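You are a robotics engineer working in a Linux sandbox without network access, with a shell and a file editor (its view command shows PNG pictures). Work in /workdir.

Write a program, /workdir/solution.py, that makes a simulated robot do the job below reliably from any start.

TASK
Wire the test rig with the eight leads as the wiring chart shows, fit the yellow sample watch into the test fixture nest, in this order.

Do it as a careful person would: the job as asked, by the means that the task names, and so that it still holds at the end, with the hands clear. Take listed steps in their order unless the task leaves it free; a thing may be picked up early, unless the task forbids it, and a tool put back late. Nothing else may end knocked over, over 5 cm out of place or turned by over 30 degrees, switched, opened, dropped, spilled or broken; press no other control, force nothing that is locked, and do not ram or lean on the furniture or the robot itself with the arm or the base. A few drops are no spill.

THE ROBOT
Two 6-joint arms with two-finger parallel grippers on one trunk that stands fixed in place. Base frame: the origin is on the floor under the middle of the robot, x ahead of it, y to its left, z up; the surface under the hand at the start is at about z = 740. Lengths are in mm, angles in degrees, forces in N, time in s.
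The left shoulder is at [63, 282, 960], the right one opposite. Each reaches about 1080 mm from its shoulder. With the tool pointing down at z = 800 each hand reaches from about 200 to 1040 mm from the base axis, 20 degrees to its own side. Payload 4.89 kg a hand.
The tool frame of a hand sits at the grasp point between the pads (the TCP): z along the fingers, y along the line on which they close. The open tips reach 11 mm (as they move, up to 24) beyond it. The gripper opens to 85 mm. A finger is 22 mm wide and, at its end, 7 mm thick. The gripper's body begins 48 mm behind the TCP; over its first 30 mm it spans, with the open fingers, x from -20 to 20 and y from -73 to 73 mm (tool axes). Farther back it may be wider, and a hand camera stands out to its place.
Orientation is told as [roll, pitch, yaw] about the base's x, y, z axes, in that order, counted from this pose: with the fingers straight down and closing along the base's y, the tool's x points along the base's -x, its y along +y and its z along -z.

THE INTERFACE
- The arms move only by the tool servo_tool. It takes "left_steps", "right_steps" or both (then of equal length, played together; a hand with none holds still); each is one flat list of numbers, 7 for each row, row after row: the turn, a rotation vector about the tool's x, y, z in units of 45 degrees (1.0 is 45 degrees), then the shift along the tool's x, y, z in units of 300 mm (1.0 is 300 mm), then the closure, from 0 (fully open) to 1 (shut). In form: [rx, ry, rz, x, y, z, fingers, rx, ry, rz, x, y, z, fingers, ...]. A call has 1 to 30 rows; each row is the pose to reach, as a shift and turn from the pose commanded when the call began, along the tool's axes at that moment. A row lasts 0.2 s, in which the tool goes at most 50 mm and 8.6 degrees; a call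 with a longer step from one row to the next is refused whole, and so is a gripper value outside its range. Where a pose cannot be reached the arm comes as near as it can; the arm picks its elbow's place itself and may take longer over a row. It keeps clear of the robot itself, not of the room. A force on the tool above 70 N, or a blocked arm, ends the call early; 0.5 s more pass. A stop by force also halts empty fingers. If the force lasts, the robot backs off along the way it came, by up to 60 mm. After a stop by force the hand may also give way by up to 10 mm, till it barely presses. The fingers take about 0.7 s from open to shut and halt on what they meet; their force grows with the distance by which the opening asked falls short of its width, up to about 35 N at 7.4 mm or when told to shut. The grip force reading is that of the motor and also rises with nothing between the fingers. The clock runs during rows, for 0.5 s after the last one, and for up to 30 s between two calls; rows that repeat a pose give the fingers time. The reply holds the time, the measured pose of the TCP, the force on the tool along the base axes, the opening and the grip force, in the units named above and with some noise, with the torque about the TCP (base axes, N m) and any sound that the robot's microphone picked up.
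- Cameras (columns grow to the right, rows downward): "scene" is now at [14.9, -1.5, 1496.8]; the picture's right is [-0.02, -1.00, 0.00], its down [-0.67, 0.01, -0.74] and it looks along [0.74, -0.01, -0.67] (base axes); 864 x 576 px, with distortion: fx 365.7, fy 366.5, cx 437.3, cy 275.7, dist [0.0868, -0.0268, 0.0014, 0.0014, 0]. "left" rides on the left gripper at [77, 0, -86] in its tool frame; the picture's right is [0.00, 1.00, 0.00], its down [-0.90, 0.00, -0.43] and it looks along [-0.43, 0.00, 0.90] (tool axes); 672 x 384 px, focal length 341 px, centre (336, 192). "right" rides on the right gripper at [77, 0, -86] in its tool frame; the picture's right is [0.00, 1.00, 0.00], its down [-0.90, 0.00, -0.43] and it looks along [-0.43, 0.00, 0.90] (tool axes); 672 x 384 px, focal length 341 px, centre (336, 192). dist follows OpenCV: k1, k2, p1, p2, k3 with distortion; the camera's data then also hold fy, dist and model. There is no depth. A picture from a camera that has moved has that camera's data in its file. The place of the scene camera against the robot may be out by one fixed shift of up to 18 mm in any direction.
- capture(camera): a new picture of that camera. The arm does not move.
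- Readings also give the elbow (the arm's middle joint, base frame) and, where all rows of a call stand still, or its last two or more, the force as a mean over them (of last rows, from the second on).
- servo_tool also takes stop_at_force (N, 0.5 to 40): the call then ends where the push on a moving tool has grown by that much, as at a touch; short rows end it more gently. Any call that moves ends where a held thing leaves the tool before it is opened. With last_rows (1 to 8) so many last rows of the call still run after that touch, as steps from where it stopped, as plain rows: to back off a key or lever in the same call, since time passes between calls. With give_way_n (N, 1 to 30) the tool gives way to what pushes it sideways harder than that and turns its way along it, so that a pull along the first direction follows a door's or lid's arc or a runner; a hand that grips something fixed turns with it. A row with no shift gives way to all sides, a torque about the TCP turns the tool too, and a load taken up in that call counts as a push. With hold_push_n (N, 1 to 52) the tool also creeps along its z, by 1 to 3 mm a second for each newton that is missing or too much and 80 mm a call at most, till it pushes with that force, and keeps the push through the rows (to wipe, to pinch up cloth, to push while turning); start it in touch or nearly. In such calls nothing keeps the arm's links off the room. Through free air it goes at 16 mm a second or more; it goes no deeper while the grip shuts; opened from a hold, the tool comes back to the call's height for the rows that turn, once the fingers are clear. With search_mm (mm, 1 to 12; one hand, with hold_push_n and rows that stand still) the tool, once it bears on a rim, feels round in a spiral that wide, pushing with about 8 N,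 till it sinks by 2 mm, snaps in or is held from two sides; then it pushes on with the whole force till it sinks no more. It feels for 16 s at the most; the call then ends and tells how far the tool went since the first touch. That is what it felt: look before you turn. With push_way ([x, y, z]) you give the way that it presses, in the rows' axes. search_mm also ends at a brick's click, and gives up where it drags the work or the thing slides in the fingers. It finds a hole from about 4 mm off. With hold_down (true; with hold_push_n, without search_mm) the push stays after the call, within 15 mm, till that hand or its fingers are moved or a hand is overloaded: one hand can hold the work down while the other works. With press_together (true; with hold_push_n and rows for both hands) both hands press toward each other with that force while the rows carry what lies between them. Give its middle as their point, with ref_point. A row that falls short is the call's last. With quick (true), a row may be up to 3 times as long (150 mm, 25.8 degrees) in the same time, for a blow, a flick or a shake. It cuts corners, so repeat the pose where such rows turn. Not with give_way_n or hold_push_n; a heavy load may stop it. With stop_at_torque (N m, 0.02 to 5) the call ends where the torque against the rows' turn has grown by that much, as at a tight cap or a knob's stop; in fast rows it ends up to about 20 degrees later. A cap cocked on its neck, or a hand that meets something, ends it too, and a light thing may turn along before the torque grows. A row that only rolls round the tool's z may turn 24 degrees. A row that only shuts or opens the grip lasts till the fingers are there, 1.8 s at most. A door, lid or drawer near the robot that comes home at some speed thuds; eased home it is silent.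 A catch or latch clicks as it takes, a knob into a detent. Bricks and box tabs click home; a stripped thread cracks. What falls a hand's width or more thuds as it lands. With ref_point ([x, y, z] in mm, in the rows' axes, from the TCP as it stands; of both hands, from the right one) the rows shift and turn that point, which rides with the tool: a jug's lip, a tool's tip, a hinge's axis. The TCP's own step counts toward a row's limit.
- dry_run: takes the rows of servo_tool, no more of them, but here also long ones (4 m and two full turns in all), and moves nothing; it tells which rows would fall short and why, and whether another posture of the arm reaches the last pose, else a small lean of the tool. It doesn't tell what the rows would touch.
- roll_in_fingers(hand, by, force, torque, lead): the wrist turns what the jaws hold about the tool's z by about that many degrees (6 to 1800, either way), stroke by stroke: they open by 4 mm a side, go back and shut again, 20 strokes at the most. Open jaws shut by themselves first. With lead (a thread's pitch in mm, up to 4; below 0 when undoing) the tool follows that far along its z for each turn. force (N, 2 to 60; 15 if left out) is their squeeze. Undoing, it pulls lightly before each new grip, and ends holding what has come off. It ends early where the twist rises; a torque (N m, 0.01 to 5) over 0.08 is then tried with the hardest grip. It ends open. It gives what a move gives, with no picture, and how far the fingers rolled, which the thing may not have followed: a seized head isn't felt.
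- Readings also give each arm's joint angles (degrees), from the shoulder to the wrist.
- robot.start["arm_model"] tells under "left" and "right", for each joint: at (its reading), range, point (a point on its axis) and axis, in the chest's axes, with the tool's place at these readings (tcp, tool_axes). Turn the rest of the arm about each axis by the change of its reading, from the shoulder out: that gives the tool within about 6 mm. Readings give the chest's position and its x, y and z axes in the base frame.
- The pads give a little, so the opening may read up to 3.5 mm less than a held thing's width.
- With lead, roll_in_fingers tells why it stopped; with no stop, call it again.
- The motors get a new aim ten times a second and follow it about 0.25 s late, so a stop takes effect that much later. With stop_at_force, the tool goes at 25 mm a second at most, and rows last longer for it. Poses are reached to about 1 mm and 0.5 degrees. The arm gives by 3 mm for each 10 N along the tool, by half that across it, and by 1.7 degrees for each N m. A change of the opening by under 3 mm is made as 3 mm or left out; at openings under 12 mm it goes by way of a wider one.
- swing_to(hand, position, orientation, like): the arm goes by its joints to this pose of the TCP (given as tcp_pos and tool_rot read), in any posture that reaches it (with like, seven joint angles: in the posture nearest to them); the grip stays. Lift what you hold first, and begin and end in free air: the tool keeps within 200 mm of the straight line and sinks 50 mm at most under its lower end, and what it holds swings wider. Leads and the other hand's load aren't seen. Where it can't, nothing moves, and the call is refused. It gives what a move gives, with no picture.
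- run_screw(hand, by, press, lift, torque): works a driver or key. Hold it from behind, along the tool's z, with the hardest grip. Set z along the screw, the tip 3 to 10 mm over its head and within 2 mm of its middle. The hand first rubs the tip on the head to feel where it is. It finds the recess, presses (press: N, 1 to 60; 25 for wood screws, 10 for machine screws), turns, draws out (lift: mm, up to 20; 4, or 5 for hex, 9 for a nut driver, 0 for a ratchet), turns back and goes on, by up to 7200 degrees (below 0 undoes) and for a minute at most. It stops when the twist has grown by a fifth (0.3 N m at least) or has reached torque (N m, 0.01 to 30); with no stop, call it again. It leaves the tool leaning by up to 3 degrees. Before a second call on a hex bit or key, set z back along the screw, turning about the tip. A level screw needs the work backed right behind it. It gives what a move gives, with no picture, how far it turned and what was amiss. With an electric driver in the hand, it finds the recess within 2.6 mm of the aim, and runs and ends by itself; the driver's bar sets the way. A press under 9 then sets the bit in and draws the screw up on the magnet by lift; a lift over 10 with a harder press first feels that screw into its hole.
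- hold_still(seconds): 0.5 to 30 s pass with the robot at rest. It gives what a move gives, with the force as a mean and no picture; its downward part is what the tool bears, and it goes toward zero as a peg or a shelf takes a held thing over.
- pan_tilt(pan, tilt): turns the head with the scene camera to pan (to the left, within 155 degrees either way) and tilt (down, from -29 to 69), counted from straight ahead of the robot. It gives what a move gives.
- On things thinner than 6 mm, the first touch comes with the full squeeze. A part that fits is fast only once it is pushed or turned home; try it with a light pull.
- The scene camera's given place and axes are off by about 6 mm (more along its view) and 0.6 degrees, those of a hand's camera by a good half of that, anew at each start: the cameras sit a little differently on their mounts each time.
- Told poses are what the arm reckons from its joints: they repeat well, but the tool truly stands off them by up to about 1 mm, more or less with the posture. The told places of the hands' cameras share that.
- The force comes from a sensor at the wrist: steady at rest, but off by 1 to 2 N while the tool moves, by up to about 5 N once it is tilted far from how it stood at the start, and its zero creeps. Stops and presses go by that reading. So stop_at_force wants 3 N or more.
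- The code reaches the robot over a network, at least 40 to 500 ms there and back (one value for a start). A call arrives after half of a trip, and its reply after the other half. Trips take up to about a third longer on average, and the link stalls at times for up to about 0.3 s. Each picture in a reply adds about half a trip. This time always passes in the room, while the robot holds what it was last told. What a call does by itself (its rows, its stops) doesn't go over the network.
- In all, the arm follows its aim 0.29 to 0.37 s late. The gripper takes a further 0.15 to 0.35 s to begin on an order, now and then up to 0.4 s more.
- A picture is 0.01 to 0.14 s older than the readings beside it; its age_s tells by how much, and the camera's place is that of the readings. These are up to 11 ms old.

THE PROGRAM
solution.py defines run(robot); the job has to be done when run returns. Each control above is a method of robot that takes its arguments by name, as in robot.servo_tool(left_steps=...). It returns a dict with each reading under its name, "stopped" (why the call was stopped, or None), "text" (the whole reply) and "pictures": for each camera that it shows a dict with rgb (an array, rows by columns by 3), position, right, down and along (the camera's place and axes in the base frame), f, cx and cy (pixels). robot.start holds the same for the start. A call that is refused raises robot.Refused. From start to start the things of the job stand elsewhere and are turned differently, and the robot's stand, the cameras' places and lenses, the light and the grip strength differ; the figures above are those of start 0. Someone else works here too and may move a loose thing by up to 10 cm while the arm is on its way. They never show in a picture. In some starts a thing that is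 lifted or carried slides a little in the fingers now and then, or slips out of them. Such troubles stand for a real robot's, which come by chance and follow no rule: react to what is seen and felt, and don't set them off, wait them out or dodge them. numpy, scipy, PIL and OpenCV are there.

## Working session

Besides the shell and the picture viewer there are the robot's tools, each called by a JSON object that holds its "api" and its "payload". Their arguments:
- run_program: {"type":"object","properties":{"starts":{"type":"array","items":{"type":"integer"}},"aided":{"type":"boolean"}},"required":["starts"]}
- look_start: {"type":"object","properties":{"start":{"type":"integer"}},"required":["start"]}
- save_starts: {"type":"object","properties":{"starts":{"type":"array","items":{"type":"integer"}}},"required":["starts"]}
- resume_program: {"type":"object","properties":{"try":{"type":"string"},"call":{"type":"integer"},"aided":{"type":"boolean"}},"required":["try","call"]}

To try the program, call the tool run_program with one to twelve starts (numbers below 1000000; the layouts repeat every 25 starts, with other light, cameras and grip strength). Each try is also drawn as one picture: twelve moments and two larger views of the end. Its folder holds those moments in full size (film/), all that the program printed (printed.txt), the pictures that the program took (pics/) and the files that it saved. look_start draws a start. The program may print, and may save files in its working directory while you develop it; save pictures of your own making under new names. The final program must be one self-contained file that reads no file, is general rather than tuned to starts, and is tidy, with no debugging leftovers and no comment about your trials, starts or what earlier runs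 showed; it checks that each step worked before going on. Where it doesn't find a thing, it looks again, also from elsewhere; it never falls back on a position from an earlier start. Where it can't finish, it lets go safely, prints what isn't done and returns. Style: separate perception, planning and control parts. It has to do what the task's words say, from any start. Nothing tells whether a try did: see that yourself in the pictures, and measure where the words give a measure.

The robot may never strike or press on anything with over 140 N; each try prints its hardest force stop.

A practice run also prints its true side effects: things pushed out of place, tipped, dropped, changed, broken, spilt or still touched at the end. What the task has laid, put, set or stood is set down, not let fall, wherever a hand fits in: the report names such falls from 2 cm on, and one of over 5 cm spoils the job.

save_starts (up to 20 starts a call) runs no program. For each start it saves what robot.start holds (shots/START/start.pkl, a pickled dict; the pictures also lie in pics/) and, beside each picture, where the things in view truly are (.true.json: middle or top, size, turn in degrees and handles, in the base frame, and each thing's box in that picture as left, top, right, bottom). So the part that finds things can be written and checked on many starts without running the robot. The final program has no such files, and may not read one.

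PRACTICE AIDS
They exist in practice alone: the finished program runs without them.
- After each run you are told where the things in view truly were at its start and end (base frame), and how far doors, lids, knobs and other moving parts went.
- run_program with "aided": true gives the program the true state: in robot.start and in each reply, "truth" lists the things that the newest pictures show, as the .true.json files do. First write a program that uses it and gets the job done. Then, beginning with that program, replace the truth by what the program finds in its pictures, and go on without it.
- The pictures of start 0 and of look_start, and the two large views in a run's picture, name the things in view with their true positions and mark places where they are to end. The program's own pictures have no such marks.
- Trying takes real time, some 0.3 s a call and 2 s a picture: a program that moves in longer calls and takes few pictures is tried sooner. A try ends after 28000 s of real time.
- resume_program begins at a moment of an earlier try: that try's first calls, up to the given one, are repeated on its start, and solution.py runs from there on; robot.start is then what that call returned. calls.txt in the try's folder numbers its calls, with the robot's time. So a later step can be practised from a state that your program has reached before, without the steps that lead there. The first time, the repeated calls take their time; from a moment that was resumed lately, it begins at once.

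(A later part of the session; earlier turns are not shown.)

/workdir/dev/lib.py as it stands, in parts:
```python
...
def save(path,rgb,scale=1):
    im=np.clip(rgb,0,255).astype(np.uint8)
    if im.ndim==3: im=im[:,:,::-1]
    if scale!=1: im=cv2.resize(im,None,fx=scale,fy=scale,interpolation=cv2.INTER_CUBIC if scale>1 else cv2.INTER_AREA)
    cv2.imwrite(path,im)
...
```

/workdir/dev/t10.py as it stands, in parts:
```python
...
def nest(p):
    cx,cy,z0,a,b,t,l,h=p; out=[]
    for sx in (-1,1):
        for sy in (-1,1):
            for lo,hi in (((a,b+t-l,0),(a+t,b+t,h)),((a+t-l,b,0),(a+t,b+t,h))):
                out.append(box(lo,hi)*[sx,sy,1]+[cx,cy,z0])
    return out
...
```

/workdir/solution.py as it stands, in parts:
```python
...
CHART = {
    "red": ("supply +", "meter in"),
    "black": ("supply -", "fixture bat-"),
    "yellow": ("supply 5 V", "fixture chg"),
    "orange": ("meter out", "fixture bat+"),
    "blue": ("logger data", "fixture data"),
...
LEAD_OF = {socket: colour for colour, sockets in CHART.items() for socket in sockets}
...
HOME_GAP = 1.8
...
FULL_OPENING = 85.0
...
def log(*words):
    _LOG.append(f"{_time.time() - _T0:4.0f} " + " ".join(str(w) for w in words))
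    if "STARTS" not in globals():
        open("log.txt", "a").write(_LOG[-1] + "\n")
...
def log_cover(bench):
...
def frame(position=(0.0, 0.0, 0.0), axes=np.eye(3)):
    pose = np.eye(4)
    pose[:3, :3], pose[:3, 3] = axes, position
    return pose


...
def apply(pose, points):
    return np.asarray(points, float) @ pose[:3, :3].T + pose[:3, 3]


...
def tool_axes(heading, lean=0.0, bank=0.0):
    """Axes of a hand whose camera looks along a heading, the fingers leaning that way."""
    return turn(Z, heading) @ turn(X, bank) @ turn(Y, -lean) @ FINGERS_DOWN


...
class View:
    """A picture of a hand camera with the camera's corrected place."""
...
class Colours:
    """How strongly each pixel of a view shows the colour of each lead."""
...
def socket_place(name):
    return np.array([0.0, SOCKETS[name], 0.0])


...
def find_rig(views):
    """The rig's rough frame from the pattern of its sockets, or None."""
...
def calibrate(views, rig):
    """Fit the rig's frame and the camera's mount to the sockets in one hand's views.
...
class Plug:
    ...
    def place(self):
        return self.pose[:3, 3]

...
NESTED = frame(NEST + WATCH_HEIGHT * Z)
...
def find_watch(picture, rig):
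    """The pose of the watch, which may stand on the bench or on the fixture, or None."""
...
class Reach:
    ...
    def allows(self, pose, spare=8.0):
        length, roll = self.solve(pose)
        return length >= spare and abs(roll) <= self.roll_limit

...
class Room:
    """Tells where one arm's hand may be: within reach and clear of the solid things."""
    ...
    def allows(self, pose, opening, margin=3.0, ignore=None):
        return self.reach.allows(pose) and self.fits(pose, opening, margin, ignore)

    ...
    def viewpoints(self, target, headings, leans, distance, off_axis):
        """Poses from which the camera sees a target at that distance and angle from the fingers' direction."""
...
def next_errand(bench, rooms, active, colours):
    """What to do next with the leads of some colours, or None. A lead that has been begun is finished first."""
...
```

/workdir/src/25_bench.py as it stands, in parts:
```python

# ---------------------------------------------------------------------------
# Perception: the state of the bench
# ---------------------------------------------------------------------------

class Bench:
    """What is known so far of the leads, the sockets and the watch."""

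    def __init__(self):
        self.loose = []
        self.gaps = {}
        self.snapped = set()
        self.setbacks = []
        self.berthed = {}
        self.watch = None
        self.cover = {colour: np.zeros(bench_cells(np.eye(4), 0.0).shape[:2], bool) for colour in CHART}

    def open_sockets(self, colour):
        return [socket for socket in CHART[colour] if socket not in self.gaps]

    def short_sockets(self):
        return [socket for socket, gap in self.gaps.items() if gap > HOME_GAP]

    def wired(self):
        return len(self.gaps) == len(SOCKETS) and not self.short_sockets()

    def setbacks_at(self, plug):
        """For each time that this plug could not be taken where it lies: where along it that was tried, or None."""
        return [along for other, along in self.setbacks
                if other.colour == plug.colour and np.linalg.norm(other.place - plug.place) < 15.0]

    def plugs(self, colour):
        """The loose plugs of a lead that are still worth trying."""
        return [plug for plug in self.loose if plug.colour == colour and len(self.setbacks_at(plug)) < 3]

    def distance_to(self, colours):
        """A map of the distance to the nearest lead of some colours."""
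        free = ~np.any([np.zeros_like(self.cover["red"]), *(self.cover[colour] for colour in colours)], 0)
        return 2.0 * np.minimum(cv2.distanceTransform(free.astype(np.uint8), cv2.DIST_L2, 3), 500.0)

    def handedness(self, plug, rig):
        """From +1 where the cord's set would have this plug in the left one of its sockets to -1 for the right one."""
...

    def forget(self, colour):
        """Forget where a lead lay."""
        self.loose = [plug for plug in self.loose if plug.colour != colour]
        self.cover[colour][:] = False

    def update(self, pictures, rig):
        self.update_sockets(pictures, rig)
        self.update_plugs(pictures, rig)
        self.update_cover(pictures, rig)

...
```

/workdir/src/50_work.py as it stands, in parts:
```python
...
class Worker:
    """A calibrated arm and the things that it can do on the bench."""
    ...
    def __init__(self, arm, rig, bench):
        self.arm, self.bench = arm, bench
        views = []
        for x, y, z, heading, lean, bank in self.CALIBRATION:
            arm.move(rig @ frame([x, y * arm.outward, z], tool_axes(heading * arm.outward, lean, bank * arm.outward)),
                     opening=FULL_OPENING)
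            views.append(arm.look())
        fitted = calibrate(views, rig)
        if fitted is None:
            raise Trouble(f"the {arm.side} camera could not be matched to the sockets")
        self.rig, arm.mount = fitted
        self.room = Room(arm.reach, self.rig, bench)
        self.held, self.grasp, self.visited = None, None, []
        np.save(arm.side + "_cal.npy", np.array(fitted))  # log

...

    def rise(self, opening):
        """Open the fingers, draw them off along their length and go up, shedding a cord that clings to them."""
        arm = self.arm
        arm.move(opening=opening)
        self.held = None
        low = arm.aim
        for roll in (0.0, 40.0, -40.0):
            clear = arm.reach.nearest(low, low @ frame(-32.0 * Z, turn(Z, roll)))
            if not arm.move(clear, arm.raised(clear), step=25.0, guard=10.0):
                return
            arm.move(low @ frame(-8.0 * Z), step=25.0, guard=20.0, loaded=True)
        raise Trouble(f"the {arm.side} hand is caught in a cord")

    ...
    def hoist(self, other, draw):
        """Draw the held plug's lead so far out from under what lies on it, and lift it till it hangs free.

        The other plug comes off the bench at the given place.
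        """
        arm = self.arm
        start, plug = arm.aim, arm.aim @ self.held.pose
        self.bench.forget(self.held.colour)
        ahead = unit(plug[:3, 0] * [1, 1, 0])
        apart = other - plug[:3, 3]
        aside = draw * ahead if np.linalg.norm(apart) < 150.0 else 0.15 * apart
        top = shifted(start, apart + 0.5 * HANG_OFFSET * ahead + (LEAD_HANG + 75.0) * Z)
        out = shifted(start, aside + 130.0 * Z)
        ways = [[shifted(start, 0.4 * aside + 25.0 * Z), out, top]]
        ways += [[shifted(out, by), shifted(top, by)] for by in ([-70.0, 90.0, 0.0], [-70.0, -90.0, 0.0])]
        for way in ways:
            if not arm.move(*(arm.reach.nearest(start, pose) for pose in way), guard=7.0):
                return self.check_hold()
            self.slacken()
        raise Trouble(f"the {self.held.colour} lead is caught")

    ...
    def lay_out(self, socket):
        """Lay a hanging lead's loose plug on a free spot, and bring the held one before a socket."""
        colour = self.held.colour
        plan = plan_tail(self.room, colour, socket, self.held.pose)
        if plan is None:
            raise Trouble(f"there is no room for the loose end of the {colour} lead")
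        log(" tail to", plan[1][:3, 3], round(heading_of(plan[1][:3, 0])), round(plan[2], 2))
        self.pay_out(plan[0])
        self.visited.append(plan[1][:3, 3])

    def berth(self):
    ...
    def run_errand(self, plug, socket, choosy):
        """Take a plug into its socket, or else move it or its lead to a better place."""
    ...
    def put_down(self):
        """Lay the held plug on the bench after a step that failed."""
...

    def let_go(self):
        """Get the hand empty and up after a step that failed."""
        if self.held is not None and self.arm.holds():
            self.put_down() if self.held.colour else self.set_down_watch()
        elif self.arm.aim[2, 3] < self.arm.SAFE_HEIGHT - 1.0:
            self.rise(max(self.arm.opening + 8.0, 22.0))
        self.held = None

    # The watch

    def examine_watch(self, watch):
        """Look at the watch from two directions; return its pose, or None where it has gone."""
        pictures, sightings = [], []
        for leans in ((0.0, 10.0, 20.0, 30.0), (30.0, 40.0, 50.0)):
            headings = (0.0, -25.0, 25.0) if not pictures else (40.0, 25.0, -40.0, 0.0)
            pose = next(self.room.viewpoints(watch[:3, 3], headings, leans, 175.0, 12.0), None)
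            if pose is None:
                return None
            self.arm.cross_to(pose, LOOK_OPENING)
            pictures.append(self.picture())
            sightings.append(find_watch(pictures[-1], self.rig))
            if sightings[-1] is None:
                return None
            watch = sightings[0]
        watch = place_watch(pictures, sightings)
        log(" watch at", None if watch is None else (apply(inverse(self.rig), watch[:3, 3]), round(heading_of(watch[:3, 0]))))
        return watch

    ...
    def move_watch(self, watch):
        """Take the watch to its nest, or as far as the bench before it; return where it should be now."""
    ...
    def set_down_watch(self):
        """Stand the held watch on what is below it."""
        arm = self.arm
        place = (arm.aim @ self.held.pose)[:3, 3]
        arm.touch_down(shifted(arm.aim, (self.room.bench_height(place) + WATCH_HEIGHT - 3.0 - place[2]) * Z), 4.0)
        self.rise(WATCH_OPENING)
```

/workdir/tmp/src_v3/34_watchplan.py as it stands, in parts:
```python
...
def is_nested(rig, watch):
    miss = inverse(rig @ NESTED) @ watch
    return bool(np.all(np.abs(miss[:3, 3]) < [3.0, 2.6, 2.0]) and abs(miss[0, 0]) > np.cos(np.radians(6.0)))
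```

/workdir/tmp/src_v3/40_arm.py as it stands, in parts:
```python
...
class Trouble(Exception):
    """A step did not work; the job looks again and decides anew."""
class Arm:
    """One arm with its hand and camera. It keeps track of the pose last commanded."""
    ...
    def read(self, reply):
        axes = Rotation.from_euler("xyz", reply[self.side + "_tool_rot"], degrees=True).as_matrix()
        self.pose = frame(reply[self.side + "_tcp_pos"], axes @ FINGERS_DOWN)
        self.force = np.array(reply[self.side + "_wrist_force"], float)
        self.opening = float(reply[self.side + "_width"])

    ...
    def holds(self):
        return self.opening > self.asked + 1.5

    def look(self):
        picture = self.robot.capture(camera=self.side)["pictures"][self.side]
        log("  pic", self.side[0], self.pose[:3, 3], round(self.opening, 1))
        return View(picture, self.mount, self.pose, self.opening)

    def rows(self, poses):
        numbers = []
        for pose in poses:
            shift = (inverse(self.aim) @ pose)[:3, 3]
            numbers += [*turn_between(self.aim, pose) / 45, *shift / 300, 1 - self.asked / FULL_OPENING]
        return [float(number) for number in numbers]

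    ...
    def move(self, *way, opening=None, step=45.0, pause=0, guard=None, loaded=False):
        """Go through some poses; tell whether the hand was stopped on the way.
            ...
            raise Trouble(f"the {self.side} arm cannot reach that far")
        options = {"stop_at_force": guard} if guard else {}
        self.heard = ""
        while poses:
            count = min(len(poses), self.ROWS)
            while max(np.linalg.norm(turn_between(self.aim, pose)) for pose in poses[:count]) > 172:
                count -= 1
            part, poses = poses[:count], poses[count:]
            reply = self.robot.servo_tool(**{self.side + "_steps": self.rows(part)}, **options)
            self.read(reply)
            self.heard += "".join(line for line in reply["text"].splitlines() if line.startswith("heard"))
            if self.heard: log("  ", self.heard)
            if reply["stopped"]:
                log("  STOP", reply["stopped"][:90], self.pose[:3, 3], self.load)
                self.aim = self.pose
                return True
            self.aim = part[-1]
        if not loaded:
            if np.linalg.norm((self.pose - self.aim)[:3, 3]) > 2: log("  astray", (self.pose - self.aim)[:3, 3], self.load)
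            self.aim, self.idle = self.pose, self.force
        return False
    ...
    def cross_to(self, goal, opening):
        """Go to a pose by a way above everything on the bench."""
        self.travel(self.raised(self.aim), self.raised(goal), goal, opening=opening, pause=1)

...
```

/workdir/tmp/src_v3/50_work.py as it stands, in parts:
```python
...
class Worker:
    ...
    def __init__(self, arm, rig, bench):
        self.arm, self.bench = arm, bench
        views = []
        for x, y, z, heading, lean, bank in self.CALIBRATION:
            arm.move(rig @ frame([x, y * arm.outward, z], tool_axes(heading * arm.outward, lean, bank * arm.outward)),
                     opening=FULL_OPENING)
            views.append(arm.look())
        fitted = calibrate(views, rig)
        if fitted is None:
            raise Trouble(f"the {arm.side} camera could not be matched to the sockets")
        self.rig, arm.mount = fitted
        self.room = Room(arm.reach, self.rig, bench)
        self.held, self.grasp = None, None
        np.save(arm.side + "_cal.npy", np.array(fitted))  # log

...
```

```bash
cd /workdir && python3 - <<'E'
def sub(p,a,b,cnt=1):
    s=open(p).read(); assert a in s,(p,a); open(p,'w').write(s.replace(a,b) if cnt==0 else s.replace(a,b,cnt))
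def between(p,a,b,new):
    s=open(p).read(); i=s.index(a); j=s.index(b,i); open(p,'w').write(s[:i]+new+s[j:])
p='src/50_work.py'
sub(p,'''
        self.visited.append(plan[1][:3, 3])''','')
sub(p,'''self.held, self.grasp, self.visited = None, None, []''','''self.held, self.grasp = None, None''')
sub(p,'self.bench.forget(self.held.colour)','self.bench.forget_lead(self.held.colour)')
between(p,'''        views = []
        for x, y, z''','''    def rise(''','''        self.rig, arm.mount = self.calibrated(rig)
        self.room = Room(arm.reach, self.rig, bench)
        self.held, self.grasp = None, None
        np.save(arm.side + "_cal.npy", np.array([self.rig, arm.mount]))  # log

    def calibrated(self, rig):
        """The rig's frame and the camera's mount, from looks at the sockets."""
        arm, views = self.arm, []
        for aside in (0.0, 60.0, -40.0):
            for x, y, z, heading, lean, bank in self.CALIBRATION:
                axes = tool_axes(heading * arm.outward, lean, bank * arm.outward)
                arm.move(rig @ frame([x, (y + aside) * arm.outward, z], axes), opening=FULL_OPENING)
                views.append(arm.look())
            fitted = calibrate(views, rig)
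            if fitted is not None:
                return fitted
        raise Trouble(f"the {arm.side} camera could not be matched to the sockets")

    def picture(self):
        return Colours(self.arm.look(), self.rig)

    def survey(self, again):
        """Pictures of this arm's half of the bench and of the rig's front; from other places when looking again."""
        ahead, aside = self.SURVEYS[again % len(self.SURVEYS)]
        poses = [self.rig @ frame([ahead, (y + aside) * self.arm.outward, 165.0], tool_axes(0.0)) for y in self.SURVEY_LINE]
        poses = [pose for pose in poses if self.arm.reach.allows(pose)]
        if abs(poses[-1][1, 3] - self.arm.aim[1, 3]) < abs(poses[0][1, 3] - self.arm.aim[1, 3]):
            poses.reverse()
        pictures = []
        for pose in poses:
            self.arm.cross_to(pose, FULL_OPENING)
            pictures.append(self.picture())
        return pictures

''')
sub(p,'''    POKES =''','''    SURVEY_LINE = (0.0, 130.0, 260.0, 390.0, 520.0)
    SURVEYS = ((-188.0, 0.0), (-240.0, 65.0), (-140.0, -65.0))
    POKES =''')
sub(p,'''    def examine_watch(self, watch):
        """Look at the watch from two directions; return its pose, or None where it has gone."""
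        pictures, sightings = [], []
        for leans in ((0.0, 10.0, 20.0, 30.0), (30.0, 40.0, 50.0)):
            headings = (0.0, -25.0, 25.0) if not pictures else (40.0, 25.0, -40.0, 0.0)
            pose = next(self.room.viewpoints(watch[:3, 3], headings, leans, 175.0, 12.0), None)''','''    def examine_watch(self, watch, again):
        """Look at the watch from two directions, other ones when looking again; return its pose or None."""
        pictures, sightings = [], []
        for headings, leans in (((0.0, -25.0, 25.0), (0.0, 10.0, 20.0, 30.0)), ((40.0, 25.0, -40.0, 0.0), (30.0, 40.0, 50.0))):
            pose = next(self.room.viewpoints(watch[:3, 3], np.roll(headings, again), leans, 175.0, 12.0), None)''')
sub(p,'''    def let_go(self):
        """Get the hand empty and up after a step that failed."""
        if self.held is not None and self.arm.holds():
            self.put_down() if self.held.colour else self.set_down_watch()
        elif self.arm.aim[2, 3] < self.arm.SAFE_HEIGHT - 1.0:
            self.rise(max(self.arm.opening + 8.0, 22.0))
        self.held = None
''','''    def let_go(self):
        """Get the hand empty and up after a step that failed."""
        for _ in range(3):
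            with suppress(Trouble):
                if self.held is not None and self.arm.holds():
                    self.put_down() if self.held.colour else self.set_down_watch()
                elif self.arm.aim[2, 3] < self.arm.SAFE_HEIGHT - 1.0:
                    self.rise(max(self.arm.opening + 8.0, 22.0))
                self.held = None
                return
        raise Trouble(f"the {self.arm.side} hand cannot get clear")
''')
p='src/25_bench.py'
sub(p,'''    def forget(self, colour):
        """Forget where a lead lay."""
''','''    def forget_plug(self, plug):
        self.loose = [other for other in self.loose if other is not plug]

    def forget_lead(self, colour):
''')
p='src/40_arm.py'
sub(p,'''            reply = self.robot.servo_tool(**{self.side + "_steps": self.rows(part)}, **options)
''','''            try:
                reply = self.robot.servo_tool(**{self.side + "_steps": self.rows(part)}, **options)
            except self.robot.Refused as refusal:
                raise Trouble(f"a move of the {self.side} arm was refused: {refusal}") from refusal
''')
sub('src/34_watchplan.py','[3.0, 2.6, 2.0]','[3.0, 2.6, 2.5]')
open('src/60_job.py','w').write('''

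# ---------------------------------------------------------------------------
# The job
# ---------------------------------------------------------------------------

class Job:
    """Decides what to do next from what has been seen, till all is done or nothing is left to try."""

    STEPS = 70
    FAILURES = 8
    RESEATS = 2
    WATCH_STEPS = 9
    RIG_VIEWS = ((660.0, 130.0, 1000.0), (600.0, 300.0, 1000.0), (700.0, 220.0, 960.0))

    def __init__(self, robot):
        self.robot = robot
        self.arms = {side: Arm(robot, side) for side in ("left", "right")}
        self.bench = Bench()
        self.workers = {}
        self.active = None
        self.failures, self.stalls, self.reseats = Counter(), Counter(), Counter()
        self.nested = False

    def park(self, side):
        arm = self.arms[side]
        arm.cross_to(frame([520.0, arm.outward * 430.0, 1000.0], tool_axes(0.0)), FULL_OPENING)

    def use(self, side):
        """Give the bench to one arm."""
        if self.active != side:
            self.park("left" if side == "right" else "right")
            self.active = side
        return self.workers.get(side)

    @staticmethod
    def side_of(place):
        return "left" if place[1] > 0 else "right"

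    def locate_rig(self):
        rig = find_rig([View(self.robot.start["pictures"][side], np.eye(4), arm.pose, arm.opening)
                        for side, arm in self.arms.items()])
        for x, y, z in self.RIG_VIEWS:
            if rig is None:
                for arm in self.arms.values():
                    arm.cross_to(frame([x, y * arm.outward, z], tool_axes(0.0)), FULL_OPENING)
                rig = find_rig([arm.look() for arm in self.arms.values()])
        if rig is None:
            raise Trouble("the rig was not found")
        return rig

    def prepare(self):
        rig = self.locate_rig()
        for side in ("right", "left"):
            self.use(side)
            self.workers[side] = Worker(self.arms[side], rig, self.bench)
            self.survey(side)

    def survey(self, side, again=0):
        worker = self.use(side)
        self.bench.update(worker.survey(again), worker.rig)
        log_cover(self.bench)
        log("survey", side, " ".join(f"{p.colour[:3]}({p.place[0]:.0f},{p.place[1]:.0f},{p.heading:.0f})" for p in self.bench.loose), "gaps", {k: round(v, 1) for k, v in self.bench.gaps.items() if v > 1}, len(self.bench.gaps))

    def survey_all(self, again=0):
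        for side in sorted(self.arms, key=lambda side: side != self.active):
            self.survey(side, again)

    def attempt(self, colour, side, work):
        """Let an arm work on a lead; tell whether that went without trouble."""
        worker = self.use(side)
        try:
            work(worker)
        except Trouble as trouble:
            log("TROUBLE", trouble)
            self.failures[colour] += 1
            worker.let_go()
            return False
        return True

    def work_at(self, socket, work):
        """Let the nearer arm work on the plug in a socket, and look at the result."""
        side = self.side_of(apply(self.workers["left"].rig, socket_place(socket)))
        self.attempt(LEAD_OF[socket], side, lambda worker: work(worker, socket))
        self.survey(side)

    def unfinished(self):
        return [colour for colour in CHART if self.bench.open_sockets(colour) and self.failures[colour] < self.FAILURES]

    def reseat_next(self):
        """Push a plug that stands out in again; tell whether there was one."""
        for socket in self.bench.short_sockets():
            if self.reseats[socket] < self.RESEATS:
                self.reseats[socket] += 1
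                log("RESEAT", socket)
                self.work_at(socket, Worker.reseat)
                return True
        return False

    def rework_next(self):
        """Draw out a begun lead whose second plug cannot be had; tell whether there was one."""
        bench = self.bench
        for colour in self.unfinished():
            plugged = [socket for socket in CHART[colour] if socket in bench.gaps]
            if plugged and (self.stalls[colour] >= 2 or not bench.plugs(colour)):
                if not bench.plugs(colour):
                    self.survey_all(again=1)
                    if bench.plugs(colour) or plugged[0] not in bench.gaps:
                        return True
                self.stalls[colour] = 0
                self.failures[colour] += 1
                log("REWORK", plugged[0])
                self.work_at(plugged[0], Worker.rework)
                return True
        return False

    def plug_next(self):
        """Take the next loose plug to its socket, or its lead out of the way; tell whether there was one."""
        bench = self.bench
        rooms = {side: worker.room for side, worker in self.workers.items()}
        errand = next_errand(bench, rooms, self.active, self.unfinished())
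        if errand is None:
            return False
        plug, socket, colour = errand.plug, errand.socket, errand.plug.colour
        log("PLUG", colour, plug.place, round(plug.heading), "->", socket, errand.side, round(errand.cost, 1))
        begun = len(bench.open_sockets(colour)) == 1
        choosy = self.failures[colour] < (4 if begun else 2)
        went_well = self.attempt(colour, errand.side, lambda worker: worker.run_errand(plug, socket, choosy))
        if not went_well or socket in bench.open_sockets(colour):
            grasp = self.workers[errand.side].grasp
            bench.setbacks.append((plug, grasp and grasp.along))
            self.stalls[colour] += begun
        bench.forget_plug(plug)
        self.survey(errand.side)
        return True

    def wire(self):
        looks = 0
        for _ in range(self.STEPS):
            if self.reseat_next() or self.rework_next() or self.plug_next():
                looks = 0
            elif looks == len(Worker.SURVEYS) or looks and self.bench.wired():
                break
            else:
                self.survey_all(looks)
                looks += 1

    def fit_watch(self):
        bench, misses = self.bench, 0
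        for _ in range(self.WATCH_STEPS):
            if bench.watch is None:
                self.survey_all(misses)
            expected = self.workers["left"].rig @ NESTED if bench.watch is None else bench.watch
            worker = self.use(self.side_of(expected[:3, 3]))
            bench.watch = worker.examine_watch(expected, misses)
            if bench.watch is None:
                misses += 1
                continue
            self.nested = is_nested(worker.rig, bench.watch)
            if self.nested:
                return
            try:
                bench.watch = worker.move_watch(bench.watch)
            except Trouble as trouble:
                log("TROUBLE", trouble)
                worker.let_go()

    def finish(self):
        if self.active in self.workers:
            self.workers[self.active].let_go()
        if self.active:
            self.park(self.active)

    def undone(self):
        things = [f"the {colour} lead is not home in {socket}" for socket, colour in LEAD_OF.items()
                  if self.bench.gaps.get(socket, np.inf) > HOME_GAP]
        return things + ["the watch is not in its nest"] * (not self.nested)


def run(robot):
    job = Job(robot)
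    try:
        job.prepare()
        job.wire()
        if job.bench.wired():
            job.fit_watch()
    except Trouble as trouble:
        print("Stopped:", trouble)
    try:
        job.finish()
    except Trouble as trouble:
        print("The hand could not be put away:", trouble)
    undone = job.undone()
    undone = [text.split(" in ")[-1] for text in undone]  # log
    print("Not done: " + "; ".join(undone) if undone else "All eight leads are wired and the watch is in its nest.")
''')
sub('src/25_bench.py','''    def update(self, pictures, rig):
''','''    def update(self, pictures, rig):
        sightings = (find_watch(picture, rig) for picture in pictures)
        self.watch = next((pose for pose in sightings if pose is not None), self.watch)
''')
E
./dev/build.sh; python3 -m pyflakes solution.py 2>&1 | head; df -h /workdir | tail -1; du -sh runs; cat dev/sum.py
```

```text
python3.13: No module named pyflakes
/dev/vda        252G  2.7G   79G   4% /
955M	runs
import sys,glob,re
run=sys.argv[1]
for d in sorted(glob.glob(f'/workdir/runs/{run}_start*'),key=lambda d:int(d.split('start')[1])):
    L=[l.rstrip() for l in open(d+'/log.txt')]
    ev=[]; n=0; cur=''
    for l in L:
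        t=l.split(None,1)[1]
        if t.startswith('pic'): n+=1
        if t.startswith('PLUG'): cur=t.split()[1]+'>'+t.split('->')[1].strip()
        if t.startswith(('TROUBLE','PRESS','REWORK','berth')): ev.append(f'[{n}] '+t[:70])
        if t.startswith('poke') and not t.startswith('poke (0.0, 0.0)'): ev.append(f'[{n}] {cur} '+t[:30])
        if t.startswith('push 11'): ev.append(f'[{n}] {cur} '+t[:42])
        if t.startswith('watch set') and '(0.0, 0.0)' not in t: ev.append(f'[{n}] '+t[:60])
        if t.startswith('held'):
            m=re.search(r'slip \[([^\]]*)\] \[([^\]]*)\] (\S+)',t); s=[float(x) for x in m[1].split()]; r=[float(x) for x in m[2].split()]
            if abs(s[0])>2.5 or abs(r[1])>2.5: ev.append(f'[{n}] {cur} slip {s[0]} pitch {r[1]} ({m[3]})')
    print(d.split('/')[-1],n,'pics',open(d+'/printed.txt').read().strip().splitlines()[-1][:150])
    for e in ev[:int(sys.argv[2]) if len(sys.argv)>2 else 14]: print('    ',e)
```

```bash
cd /workdir && cat > dev/sum.py <<'E'
import sys,glob,re
run=sys.argv[1]
for d in sorted(glob.glob(f'/workdir/runs/{run}_start*'),key=lambda d:int(d.split('start')[1])):
    L=[l.rstrip() for l in open(d+'/log.txt')]
    ev=[]; n=0; cur=''; nb=0
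    for l in L:
        t=l.split(None,1)[1]
        if t.startswith('pic'): n+=1
        if t.startswith('PLUG'): cur=t.split()[1]+'>'+t.split('->')[1].strip()
        if t.startswith('berth'): nb+=1
        if t.startswith(('TROUBLE','RESEAT','REWORK','drawn')) or 'thud' in t or 'left the tool' in t: ev.append(f'[{n}] '+t[:70])
        if t.startswith('poke') and not t.startswith('poke (0.0, 0.0)'): ev.append(f'[{n}] {cur} '+t[:30])
        if t.startswith('push') and not t.startswith('push 0.0'): ev.append(f'[{n}] {cur} '+t[:42])
        if t.startswith('watch set') and '(0.0, 0.0)' not in t: ev.append(f'[{n}] '+t[:60])
        if t.startswith('held'):
            m=re.search(r'slide (\S+) pitch (\S+) (\S+)',t)
            if abs(float(m[1]))>2.5 or abs(float(m[2]))>3.5 or float(m[3])<0.13: ev.append(f'[{n}] {cur} {m[0]}')
    print(d.split('/')[-1],n,'pics',nb,'berths',open(d+'/printed.txt').read().strip().splitlines()[-1][:40])
    for e in ev[:int(sys.argv[2]) if len(sys.argv)>2 else 14]: print('    ',e)
E
```

```text
(no output)
```

{"api": "run_program", "payload": {"starts": [25,33,35,51,52,53,54,55,56,57,59,61]}}

```text
start 25: the program ran to its end; ended at 1491 s after 623 calls; force stops 0; side effects: none; picture: runs/018_start25/film.png
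truly, at the start (base frame, mm): red lead middle [840.0, 303.0, 744.0]; red plug middle [753.0, 372.0, 747.0], turned -97.0 degrees; red plug middle [748.0, 329.0, 747.0], turned -97.0 degrees; black lead middle [763.0, 65.0, 743.0]; black plug middle [657.0, 88.0, 747.0], turned -91.0 degrees; black plug middle [656.0, 44.0, 747.0], turned -91.0 degrees; yellow lead middle [778.0, 366.0, 743.0]; yellow plug middle [675.0, 370.0, 747.0], turned -92.0 degrees; yellow plug middle [674.0, 326.0, 747.0], turned -92.0 degrees; orange lead middle [868.0, 170.0, 743.0]; orange plug middle [795.0, 175.0, 747.0], turned -86.0 degrees; orange plug middle [797.0, 131.0, 747.0], turned -86.0 degrees; blue lead middle [788.0, -214.0, 743.0]; blue plug middle [687.0, -169.0, 747.0], turned -103.0 degrees; blue plug middle [677.0, -212.0, 747.0], turned -103.0 degrees; white lead middle [797.0, -19.0, 743.0]
truly, at the end (base frame, mm): red lead middle [789.0, 357.0, 752.0]; red plug middle [886.0, 271.0, 770.0], turned 90.0 degrees; red plug middle [886.0, 422.0, 770.0], turned 90.0 degrees; black lead middle [807.0, 250.0, 754.0]; black plug middle [886.0, 119.0, 770.0], turned 89.0 degrees; black plug middle [885.0, 379.0, 770.0], turned 92.0 degrees; yellow lead middle [807.0, 203.0, 757.0]; yellow plug middle [886.0, 77.0, 770.0], turned 90.0 degrees; yellow plug middle [885.0, 338.0, 770.0], turned 91.0 degrees; orange lead middle [810.0, 181.0, 752.0]; orange plug middle [885.0, 161.0, 770.0], turned 90.0 degrees; orange plug middle [886.0, 229.0, 770.0], turned 90.0 degrees; blue lead middle [792.0, -61.0, 753.0]; blue plug middle [888.0, -159.0, 770.0], turned 90.0 degrees; blue plug middle [888.0, 35.0, 770.0], turned 90.0 degrees; white lead middle [791.0, -103.0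, 756.0]
All eight leads are wired and the watch is in its nest.

start 33: the program ran to its end; ended at 1516 s after 661 calls; force stops 0; side effects: none; picture: runs/018_start33/film.png
truly, at the start (base frame, mm): red lead middle [848.0, 228.0, 743.0]; red plug middle [749.0, 237.0, 747.0], turned -77.0 degrees; red plug middle [759.0, 194.0, 747.0], turned -77.0 degrees; black lead middle [852.0, 28.0, 744.0]; black plug middle [770.0, 78.0, 747.0], turned -108.0 degrees; black plug middle [757.0, 36.0, 747.0], turned -108.0 degrees; yellow lead middle [766.0, 269.0, 743.0]; yellow plug middle [679.0, 277.0, 747.0], turned -116.0 degrees; yellow plug middle [660.0, 238.0, 747.0], turned -116.0 degrees; orange lead middle [800.0, 138.0, 743.0]; orange plug middle [694.0, 163.0, 747.0], turned -92.0 degrees; orange plug middle [693.0, 119.0, 747.0], turned -92.0 degrees; blue lead middle [784.0, -273.0, 743.0]; blue plug middle [683.0, -229.0, 747.0], turned -102.0 degrees; blue plug middle [673.0, -272.0, 747.0], turned -102.0 degrees; white lead middle [770.0, -5.0, 743.0]
truly, at the end (base frame, mm): red lead middle [793.0, 311.0, 751.0]; red plug middle [886.0, 221.0, 770.0], turned 90.0 degrees; red plug middle [885.0, 372.0, 770.0], turned 91.0 degrees; black lead middle [810.0, 197.0, 752.0]; black plug middle [886.0, 69.0, 770.0], turned 89.0 degrees; black plug middle [885.0, 329.0, 770.0], turned 92.0 degrees; yellow lead middle [810.0, 153.0, 757.0]; yellow plug middle [886.0, 27.0, 770.0], turned 90.0 degrees; yellow plug middle [886.0, 288.0, 770.0], turned 90.0 degrees; orange lead middle [782.0, 139.0, 754.0]; orange plug middle [886.0, 111.0, 770.0], turned 90.0 degrees; orange plug middle [886.0, 179.0, 770.0], turned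 90.0 degrees; blue lead middle [791.0, -112.0, 753.0]; blue plug middle [887.0, -209.0, 770.0], turned 90.0 degrees; blue plug middle [887.0, -15.0, 770.0], turned 91.0 degrees; white lead middle [792.0, -152.0, 754.0]
All eight leads are wired and the watch is in its nest.

start 35: the program ran to its end; ended at 1866 s after 815 calls; force stops 0; side effects: none; picture: runs/018_start35/film.png
truly, at the start (base frame, mm): red lead middle [852.0, 185.0, 743.0]; red plug middle [764.0, 224.0, 747.0], turned -98.0 degrees; red plug middle [757.0, 180.0, 747.0], turned -98.0 degrees; black lead middle [801.0, -34.0, 744.0]; black plug middle [699.0, -13.0, 747.0], turned -90.0 degrees; black plug middle [690.0, -54.0, 747.0], turned -91.0 degrees; yellow lead middle [786.0, 305.0, 743.0]; yellow plug middle [686.0, 349.0, 747.0], turned -72.0 degrees; yellow plug middle [700.0, 307.0, 747.0], turned -72.0 degrees; orange lead middle [793.0, 11.0, 744.0]; orange plug middle [726.0, 99.0, 747.0], turned -131.0 degrees; orange plug middle [701.0, 65.0, 747.0], turned -128.0 degrees; blue lead middle [854.0, -316.0, 743.0]; blue plug middle [767.0, -299.0, 747.0], turned -101.0 degrees; blue plug middle [758.0, -342.0, 747.0], turned -101.0 degrees; white lead middle [859.0, -117.0, 747.0]
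truly, at the end (base frame, mm): red lead middle [793.0, 245.0, 751.0]; red plug middle [885.0, 171.0, 770.0], turned 89.0 degrees; red plug middle [886.0, 322.0, 770.0], turned 91.0 degrees; black lead middle [807.0, 150.0, 755.0]; black plug middle [884.0, 19.0, 770.0], turned 89.0 degrees; black plug middle [885.0, 280.0, 770.0], turned 90.0 degrees; yellow lead middle [814.0, 114.0, 753.0]; yellow plug middle [886.0, -23.0, 770.0], turned 89.0 degrees; yellow plug middle [886.0, 238.0, 770.0], turned 90.0 degrees; orange lead middle [784.0, 93.0, 763.0]; orange plug middle [886.0, 61.0, 770.0], turned -90.0 degrees; orange plug middle [886.0, 129.0, 770.0], turned -89.0 degrees; blue lead middle [797.0, -166.0, 751.0]; blue plug middle [887.0, -259.0, 770.0], turned 89.0 degrees; blue plug middle [888.0, -65.0, 769.0], turned 90.0 degrees; white lead middle [800.0, -203.0, 751.0]
Not done: its nest

start 51: the program ran to its end; ended at 1805 s after 724 calls; force stops 0; side effects: none; picture: runs/018_start51/film.png
truly, at the start (base frame, mm): red lead middle [769.0, 302.0, 743.0]; red plug middle [677.0, 341.0, 747.0], turned -115.0 degrees; red plug middle [658.0, 301.0, 747.0], turned -115.0 degrees; black lead middle [844.0, 143.0, 743.0]; black plug middle [745.0, 169.0, 747.0], turned -79.0 degrees; black plug middle [753.0, 126.0, 747.0], turned -79.0 degrees; yellow lead middle [858.0, 403.0, 743.0]; yellow plug middle [786.0, 368.0, 747.0], turned -89.0 degrees; yellow plug middle [787.0, 324.0, 747.0], turned -89.0 degrees; orange lead middle [833.0, 243.0, 744.0]; orange plug middle [728.0, 265.0, 747.0], turned -72.0 degrees; orange plug middle [741.0, 223.0, 747.0], turned -72.0 degrees; blue lead middle [826.0, -151.0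, 743.0]; blue plug middle [716.0, -128.0, 747.0], turned -83.0 degrees; blue plug middle [721.0, -172.0, 747.0], turned -83.0 degrees; white lead middle [844.0, 2.0, 744.0]
truly, at the end (base frame, mm): red lead middle [789.0, 383.0, 753.0]; red plug middle [886.0, 321.0, 770.0], turned 90.0 degrees; red plug middle [885.0, 472.0, 770.0], turned 91.0 degrees; black lead middle [808.0, 300.0, 755.0]; black plug middle [886.0, 169.0, 770.0], turned 90.0 degrees; black plug middle [886.0, 430.0, 770.0], turned 91.0 degrees; yellow lead middle [808.0, 255.0, 759.0]; yellow plug middle [886.0, 127.0, 770.0], turned 90.0 degrees; yellow plug middle [885.0, 388.0, 770.0], turned 91.0 degrees; orange lead middle [792.0, 273.0, 751.0]; orange plug middle [886.0, 211.0, 770.0], turned 90.0 degrees; orange plug middle [886.0, 279.0, 770.0], turned 90.0 degrees; blue lead middle [793.0, -4.0, 754.0]; blue plug middle [888.0, -109.0, 770.0], turned 90.0 degrees; blue plug middle [888.0, 85.0, 770.0], turned 90.0 degrees; white lead middle [795.0, -65.0, 755.0]
All eight leads are wired and the watch is in its nest.

start 52: the program ran to its end; ended at 1697 s after 677 calls; force stops 0; side effects: none; picture: runs/018_start52/film.png
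truly, at the start (base frame, mm): red lead middle [851.0, 226.0, 743.0]; red plug middle [766.0, 263.0, 747.0], turned -68.0 degrees; red plug middle [782.0, 223.0, 747.0], turned -68.0 degrees; black lead middle [775.0, 58.0, 743.0]; black plug middle [663.0, 50.0, 747.0], turned -53.0 degrees; black plug middle [690.0, 15.0, 747.0], turned -53.0 degrees; yellow lead middle [792.0, 327.0, 743.0]; yellow plug middle [698.0, 382.0, 747.0], turned -109.0 degrees; yellow plug middle [684.0, 341.0, 747.0], turned -109.0 degrees; orange lead middle [853.0, 125.0, 743.0]; orange plug middle [766.0, 121.0, 747.0], turned -69.0 degrees; orange plug middle [781.0, 80.0, 747.0], turned -69.0 degrees; blue lead middle [839.0, -253.0, 743.0]; blue plug middle [731.0, -246.0, 747.0], turned -73.0 degrees; blue plug middle [744.0, -288.0, 747.0], turned -73.0 degrees; white lead middle [859.0, -64.0, 743.0]
truly, at the end (base frame, mm): red lead middle [809.0, 315.0, 753.0]; red plug middle [886.0, 221.0, 770.0], turned 90.0 degrees; red plug middle [886.0, 372.0, 770.0], turned 91.0 degrees; black lead middle [809.0, 205.0, 756.0]; black plug middle [885.0, 69.0, 770.0], turned 89.0 degrees; black plug middle [886.0, 330.0, 770.0], turned 91.0 degrees; yellow lead middle [807.0, 158.0, 756.0]; yellow plug middle [886.0, 27.0, 770.0], turned 90.0 degrees; yellow plug middle [886.0, 288.0, 770.0], turned 91.0 degrees; orange lead middle [800.0, 145.0, 751.0]; orange plug middle [885.0, 111.0, 770.0], turned 90.0 degrees; orange plug middle [885.0, 179.0, 770.0], turned 90.0 degrees; blue lead middle [793.0, -109.0, 752.0]; blue plug middle [888.0, -209.0, 770.0], turned 90.0 degrees; blue plug middle [888.0, -15.0, 770.0], turned 91.0 degrees; white lead middle [800.0, -156.0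, 750.0]
All eight leads are wired and the watch is in its nest.

start 53: the program ran to its end; ended at 1606 s after 700 calls; force stops 0; side effects: none; picture: runs/018_start53/film.png
truly, at the start (base frame, mm): red lead middle [861.0, 259.0, 758.0]; red plug middle [781.0, 212.0, 747.0], turned -67.0 degrees; red plug middle [798.0, 172.0, 747.0], turned -67.0 degrees; black lead middle [865.0, -16.0, 751.0]; black plug middle [784.0, -18.0, 747.0], turned -70.0 degrees; black plug middle [799.0, -60.0, 747.0], turned -70.0 degrees; yellow lead middle [800.0, 300.0, 743.0]; yellow plug middle [691.0, 306.0, 747.0], turned -82.0 degrees; yellow plug middle [697.0, 263.0, 747.0], turned -82.0 degrees; orange lead middle [825.0, 120.0, 743.0]; orange plug middle [724.0, 79.0, 747.0], turned -56.0 degrees; orange plug middle [748.0, 43.0, 747.0], turned -56.0 degrees; blue lead middle [778.0, -372.0, 743.0]; blue plug middle [696.0, -297.0, 747.0], turned -121.0 degrees; blue plug middle [673.0, -335.0, 747.0], turned -121.0 degrees; white lead middle [779.0, -71.0, 743.0]
truly, at the end (base frame, mm): red lead middle [789.0, 235.0, 758.0]; red plug middle [886.0, 171.0, 770.0], turned 89.0 degrees; red plug middle [885.0, 322.0, 770.0], turned 90.0 degrees; black lead middle [814.0, 150.0, 761.0]; black plug middle [886.0, 19.0, 770.0], turned 90.0 degrees; black plug middle [886.0, 280.0, 770.0], turned 91.0 degrees; yellow lead middle [807.0, 108.0, 757.0]; yellow plug middle [886.0, -23.0, 770.0], turned 90.0 degrees; yellow plug middle [886.0, 238.0, 770.0], turned 91.0 degrees; orange lead middle [782.0, 101.0, 752.0]; orange plug middle [886.0, 61.0, 770.0], turned 90.0 degrees; orange plug middle [886.0, 129.0, 770.0], turned 90.0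 degrees; blue lead middle [791.0, -163.0, 756.0]; blue plug middle [888.0, -259.0, 770.0], turned 90.0 degrees; blue plug middle [888.0, -65.0, 770.0], turned 90.0 degrees; white lead middle [792.0, -203.0, 754.0]
All eight leads are wired and the watch is in its nest.

start 54: the program ran to its end; ended at 1697 s after 691 calls; force stops 0; side effects: none; picture: runs/018_start54/film.png
truly, at the start (base frame, mm): red lead middle [851.0, 233.0, 743.0]; red plug middle [758.0, 261.0, 747.0], turned -88.0 degrees; red plug middle [759.0, 217.0, 747.0], turned -88.0 degrees; black lead middle [805.0, 91.0, 743.0]; black plug middle [702.0, 58.0, 747.0], turned -61.0 degrees; black plug middle [723.0, 19.0, 747.0], turned -61.0 degrees; yellow lead middle [840.0, 330.0, 743.0]; yellow plug middle [753.0, 347.0, 747.0], turned -106.0 degrees; yellow plug middle [741.0, 304.0, 747.0], turned -106.0 degrees; orange lead middle [849.0, 157.0, 746.0]; orange plug middle [757.0, 185.0, 747.0], turned -94.0 degrees; orange plug middle [754.0, 141.0, 747.0], turned -94.0 degrees; blue lead middle [870.0, -277.0, 776.0]; blue plug middle [788.0, -236.0, 747.0], turned -103.0 degrees; blue plug middle [777.0, -279.0, 747.0], turned -103.0 degrees; white lead middle [814.0, -57.0, 743.0]
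truly, at the end (base frame, mm): red lead middle [793.0, 300.0, 752.0]; red plug middle [886.0, 221.0, 770.0], turned 90.0 degrees; red plug middle [886.0, 372.0, 770.0], turned 90.0 degrees; black lead middle [807.0, 199.0, 754.0]; black plug middle [885.0, 70.0, 770.0], turned 88.0 degrees; black plug middle [885.0, 329.0, 770.0], turned 92.0 degrees; yellow lead middle [815.0, 152.0, 754.0]; yellow plug middle [885.0, 28.0, 770.0], turned 88.0 degrees; yellow plug middle [885.0, 287.0, 770.0], turned 91.0 degrees; orange lead middle [790.0, 143.0, 755.0]; orange plug middle [886.0, 111.0, 770.0], turned 90.0 degrees; orange plug middle [885.0, 179.0, 770.0], turned 90.0 degrees; blue lead middle [796.0, -112.0, 751.0]; blue plug middle [888.0, -209.0, 770.0], turned 90.0 degrees; blue plug middle [888.0, -15.0, 770.0], turned 90.0 degrees; white lead middle [791.0, -153.0, 757.0]
All eight leads are wired and the watch is in its nest.

start 55: the program ran to its end; ended at 1745 s after 744 calls; force stops 0; side effects: none; picture: runs/018_start55/film.png
truly, at the start (base frame, mm): red lead middle [845.0, 215.0, 743.0]; red plug middle [777.0, 221.0, 747.0], turned -122.0 degrees; red plug middle [754.0, 183.0, 747.0], turned -122.0 degrees; black lead middle [860.0, 33.0, 748.0]; black plug middle [801.0, 42.0, 747.0], turned -115.0 degrees; black plug middle [782.0, 2.0, 747.0], turned -115.0 degrees; yellow lead middle [778.0, 343.0, 743.0]; yellow plug middle [674.0, 373.0, 747.0], turned -94.0 degrees; yellow plug middle [670.0, 329.0, 747.0], turned -94.0 degrees; orange lead middle [816.0, 136.0, 743.0]; orange plug middle [707.0, 138.0, 747.0], turned -80.0 degrees; orange plug middle [715.0, 95.0, 747.0], turned -80.0 degrees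; blue lead middle [837.0, -263.0, 743.0]; blue plug middle [736.0, -243.0, 747.0], turned -96.0 degrees; blue plug middle [731.0, -287.0, 747.0], turned -96.0 degrees; white lead middle [858.0, -66.0, 746.0]
truly, at the end (base frame, mm): red lead middle [804.0, 271.0, 755.0]; red plug middle [885.0, 221.0, 770.0], turned 89.0 degrees; red plug middle [886.0, 372.0, 770.0], turned 91.0 degrees; black lead middle [816.0, 204.0, 758.0]; black plug middle [886.0, 70.0, 770.0], turned 88.0 degrees; black plug middle [886.0, 330.0, 770.0], turned 91.0 degrees; yellow lead middle [807.0, 157.0, 756.0]; yellow plug middle [885.0, 27.0, 770.0], turned 89.0 degrees; yellow plug middle [886.0, 288.0, 770.0], turned 91.0 degrees; orange lead middle [781.0, 142.0, 754.0]; orange plug middle [885.0, 111.0, 770.0], turned 90.0 degrees; orange plug middle [885.0, 179.0, 770.0], turned 90.0 degrees; blue lead middle [793.0, -115.0, 752.0]; blue plug middle [888.0, -209.0, 770.0], turned 89.0 degrees; blue plug middle [887.0, -15.0, 770.0], turned 91.0 degrees; white lead middle [802.0, -147.0, 751.0]
All eight leads are wired and the watch is in its nest.

start 56: the program ran to its end; ended at 1757 s after 640 calls; force stops 0; side effects: none; picture: runs/018_start56/film.png
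truly, at the start (base frame, mm): red lead middle [811.0, 157.0, 743.0]; red plug middle [703.0, 147.0, 747.0], turned -73.0 degrees; red plug middle [716.0, 105.0, 747.0], turned -73.0 degrees; black lead middle [835.0, -77.0, 743.0]; black plug middle [752.0, -41.0, 747.0], turned -122.0 degrees; black plug middle [729.0, -79.0, 747.0], turned -122.0 degrees; yellow lead middle [840.0, 240.0, 743.0]; yellow plug middle [758.0, 234.0, 747.0], turned -91.0 degrees; yellow plug middle [757.0, 190.0, 747.0], turned -91.0 degrees; orange lead middle [858.0, 29.0, 746.0]; orange plug middle [790.0, 54.0, 747.0], turned -108.0 degrees; orange plug middle [776.0, 12.0, 747.0], turned -108.0 degrees; blue lead middle [839.0, -343.0, 743.0]; blue plug middle [733.0, -327.0, 747.0], turned -67.0 degrees; blue plug middle [750.0, -368.0, 747.0], turned -67.0 degrees; white lead middle [844.0, -158.0, 743.0]
truly, at the end (base frame, mm): red lead middle [787.0, 195.0, 753.0]; red plug middle [886.0, 121.0, 770.0], turned 89.0 degrees; red plug middle [886.0, 272.0, 770.0], turned 91.0 degrees; black lead middle [808.0, 98.0, 756.0]; black plug middle [886.0, -31.0, 770.0], turned 90.0 degrees; black plug middle [886.0, 230.0, 770.0], turned 91.0 degrees; yellow lead middle [818.0, 51.0, 761.0]; yellow plug middle [886.0, -73.0, 770.0], turned 90.0 degrees; yellow plug middle [886.0, 188.0, 770.0], turned 90.0 degrees; orange lead middle [812.0, 29.0, 754.0]; orange plug middle [886.0, 11.0, 770.0], turned 90.0 degrees; orange plug middle [886.0, 79.0, 770.0], turned 91.0 degrees; blue lead middle [795.0, -202.0, 752.0]; blue plug middle [888.0, -309.0, 770.0], turned 90.0 degrees; blue plug middle [888.0, -115.0, 770.0], turned 90.0 degrees; white lead middle [798.0, -240.0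, 751.0]
All eight leads are wired and the watch is in its nest.

start 57: the program ran to its end; ended at 1545 s after 639 calls; force stops 0; side effects: none; picture: runs/018_start57/film.png
truly, at the start (base frame, mm): red lead middle [844.0, 171.0, 743.0]; red plug middle [748.0, 189.0, 747.0], turned -94.0 degrees; red plug middle [744.0, 145.0, 747.0], turned -94.0 degrees; black lead middle [840.0, 7.0, 744.0]; black plug middle [737.0, 10.0, 747.0], turned -80.0 degrees; black plug middle [745.0, -33.0, 747.0], turned -80.0 degrees; yellow lead middle [791.0, 325.0, 743.0]; yellow plug middle [682.0, 306.0, 747.0], turned -63.0 degrees; yellow plug middle [702.0, 267.0, 747.0], turned -63.0 degrees; orange lead middle [759.0, 16.0, 743.0]; orange plug middle [651.0, 28.0, 747.0], turned -85.0 degrees; orange plug middle [655.0, -16.0, 747.0], turned -85.0 degrees; blue lead middle [870.0, -314.0, 743.0]; blue plug middle [806.0, -359.0, 747.0], turned -81.0 degrees; blue plug middle [813.0, -403.0, 747.0], turned -81.0 degrees; white lead middle [820.0, -157.0, 743.0]
truly, at the end (base frame, mm): red lead middle [789.0, 241.0, 753.0]; red plug middle [885.0, 171.0, 770.0], turned 89.0 degrees; red plug middle [884.0, 322.0, 770.0], turned 91.0 degrees; black lead middle [807.0, 151.0, 753.0]; black plug middle [886.0, 19.0, 770.0], turned 89.0 degrees; black plug middle [885.0, 279.0, 770.0], turned 92.0 degrees; yellow lead middle [808.0, 108.0, 755.0]; yellow plug middle [886.0, -23.0, 770.0], turned 90.0 degrees; yellow plug middle [886.0, 238.0, 770.0], turned 90.0 degrees; orange lead middle [781.0, 92.0, 754.0]; orange plug middle [886.0, 61.0, 770.0], turned 90.0 degrees; orange plug middle [886.0, 129.0, 770.0], turned 90.0 degrees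; blue lead middle [796.0, -178.0, 754.0]; blue plug middle [888.0, -259.0, 770.0], turned 89.0 degrees; blue plug middle [887.0, -65.0, 770.0], turned 90.0 degrees; white lead middle [791.0, -205.0, 754.0]
All eight leads are wired and the watch is in its nest.

start 59: the program ran to its end; ended at 1401 s after 628 calls; force stops 0; side effects: none; picture: runs/018_start59/film.png
truly, at the start (base frame, mm): red lead middle [860.0, 227.0, 743.0]; red plug middle [790.0, 262.0, 747.0], turned -116.0 degrees; red plug middle [771.0, 223.0, 747.0], turned -116.0 degrees; black lead middle [854.0, 138.0, 747.0]; black plug middle [768.0, 173.0, 747.0], turned -98.0 degrees; black plug middle [761.0, 130.0, 747.0], turned -98.0 degrees; yellow lead middle [795.0, 383.0, 743.0]; yellow plug middle [685.0, 399.0, 747.0], turned -75.0 degrees; yellow plug middle [696.0, 357.0, 747.0], turned -75.0 degrees; orange lead middle [769.0, 45.0, 743.0]; orange plug middle [690.0, 121.0, 747.0], turned -122.0 degrees; orange plug middle [667.0, 83.0, 747.0], turned -122.0 degrees; blue lead middle [854.0, -265.0, 743.0]; blue plug middle [760.0, -252.0, 747.0], turned -89.0 degrees; blue plug middle [761.0, -296.0, 747.0], turned -89.0 degrees; white lead middle [846.0, -57.0, 743.0]
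truly, at the end (base frame, mm): red lead middle [799.0, 285.0, 753.0]; red plug middle [886.0, 221.0, 770.0], turned 89.0 degrees; red plug middle [886.0, 372.0, 770.0], turned 90.0 degrees; black lead middle [812.0, 198.0, 752.0]; black plug middle [886.0, 69.0, 770.0], turned 89.0 degrees; black plug middle [886.0, 330.0, 770.0], turned 90.0 degrees; yellow lead middle [809.0, 159.0, 754.0]; yellow plug middle [886.0, 27.0, 770.0], turned 90.0 degrees; yellow plug middle [886.0, 288.0, 770.0], turned 90.0 degrees; orange lead middle [781.0, 140.0, 754.0]; orange plug middle [885.0, 111.0, 770.0], turned 90.0 degrees; orange plug middle [885.0, 179.0, 770.0], turned 90.0 degrees; blue lead middle [796.0, -116.0, 753.0]; blue plug middle [888.0, -209.0, 770.0], turned 89.0 degrees; blue plug middle [888.0, -15.0, 770.0], turned 90.0 degrees; white lead middle [799.0, -140.0, 750.0]
All eight leads are wired and the watch is in its nest.

start 61: the program ran to its end; ended at 1587 s after 678 calls; force stops 0; side effects: none; picture: runs/018_start61/film.png
truly, at the start (base frame, mm): red lead middle [872.0, 235.0, 743.0]; red plug middle [804.0, 229.0, 747.0], turned -80.0 degrees; red plug middle [811.0, 185.0, 747.0], turned -80.0 degrees; black lead middle [870.0, 12.0, 743.0]; black plug middle [811.0, -20.0, 747.0], turned -96.0 degrees; black plug middle [807.0, -64.0, 747.0], turned -96.0 degrees; yellow lead middle [832.0, 388.0, 743.0]; yellow plug middle [728.0, 411.0, 747.0], turned -59.0 degrees; yellow plug middle [751.0, 373.0, 747.0], turned -59.0 degrees; orange lead middle [762.0, 163.0, 743.0]; orange plug middle [653.0, 164.0, 747.0], turned -79.0 degrees; orange plug middle [662.0, 121.0, 747.0], turned -79.0 degrees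; blue lead middle [822.0, -210.0, 743.0]; blue plug middle [711.0, -219.0, 747.0], turned -73.0 degrees; blue plug middle [724.0, -261.0, 747.0], turned -73.0 degrees; white lead middle [774.0, -48.0, 743.0]
truly, at the end (base frame, mm): red lead middle [806.0, 285.0, 752.0]; red plug middle [885.0, 221.0, 769.0], turned 90.0 degrees; red plug middle [886.0, 372.0, 770.0], turned 90.0 degrees; black lead middle [813.0, 193.0, 761.0]; black plug middle [886.0, 69.0, 770.0], turned 89.0 degrees; black plug middle [886.0, 330.0, 770.0], turned 90.0 degrees; yellow lead middle [808.0, 162.0, 757.0]; yellow plug middle [885.0, 27.0, 770.0], turned 89.0 degrees; yellow plug middle [886.0, 288.0, 770.0], turned 90.0 degrees; orange lead middle [782.0, 144.0, 751.0]; orange plug middle [886.0, 111.0, 770.0], turned 90.0 degrees; orange plug middle [884.0, 179.0, 770.0], turned 90.0 degrees; blue lead middle [791.0, -112.0, 756.0]; blue plug middle [887.0, -209.0, 770.0], turned 90.0 degrees; blue plug middle [888.0, -15.0, 770.0], turned 90.0 degrees; white lead middle [793.0, -145.0, 753.0]
All eight leads are wired and the watch is in its nest.
```

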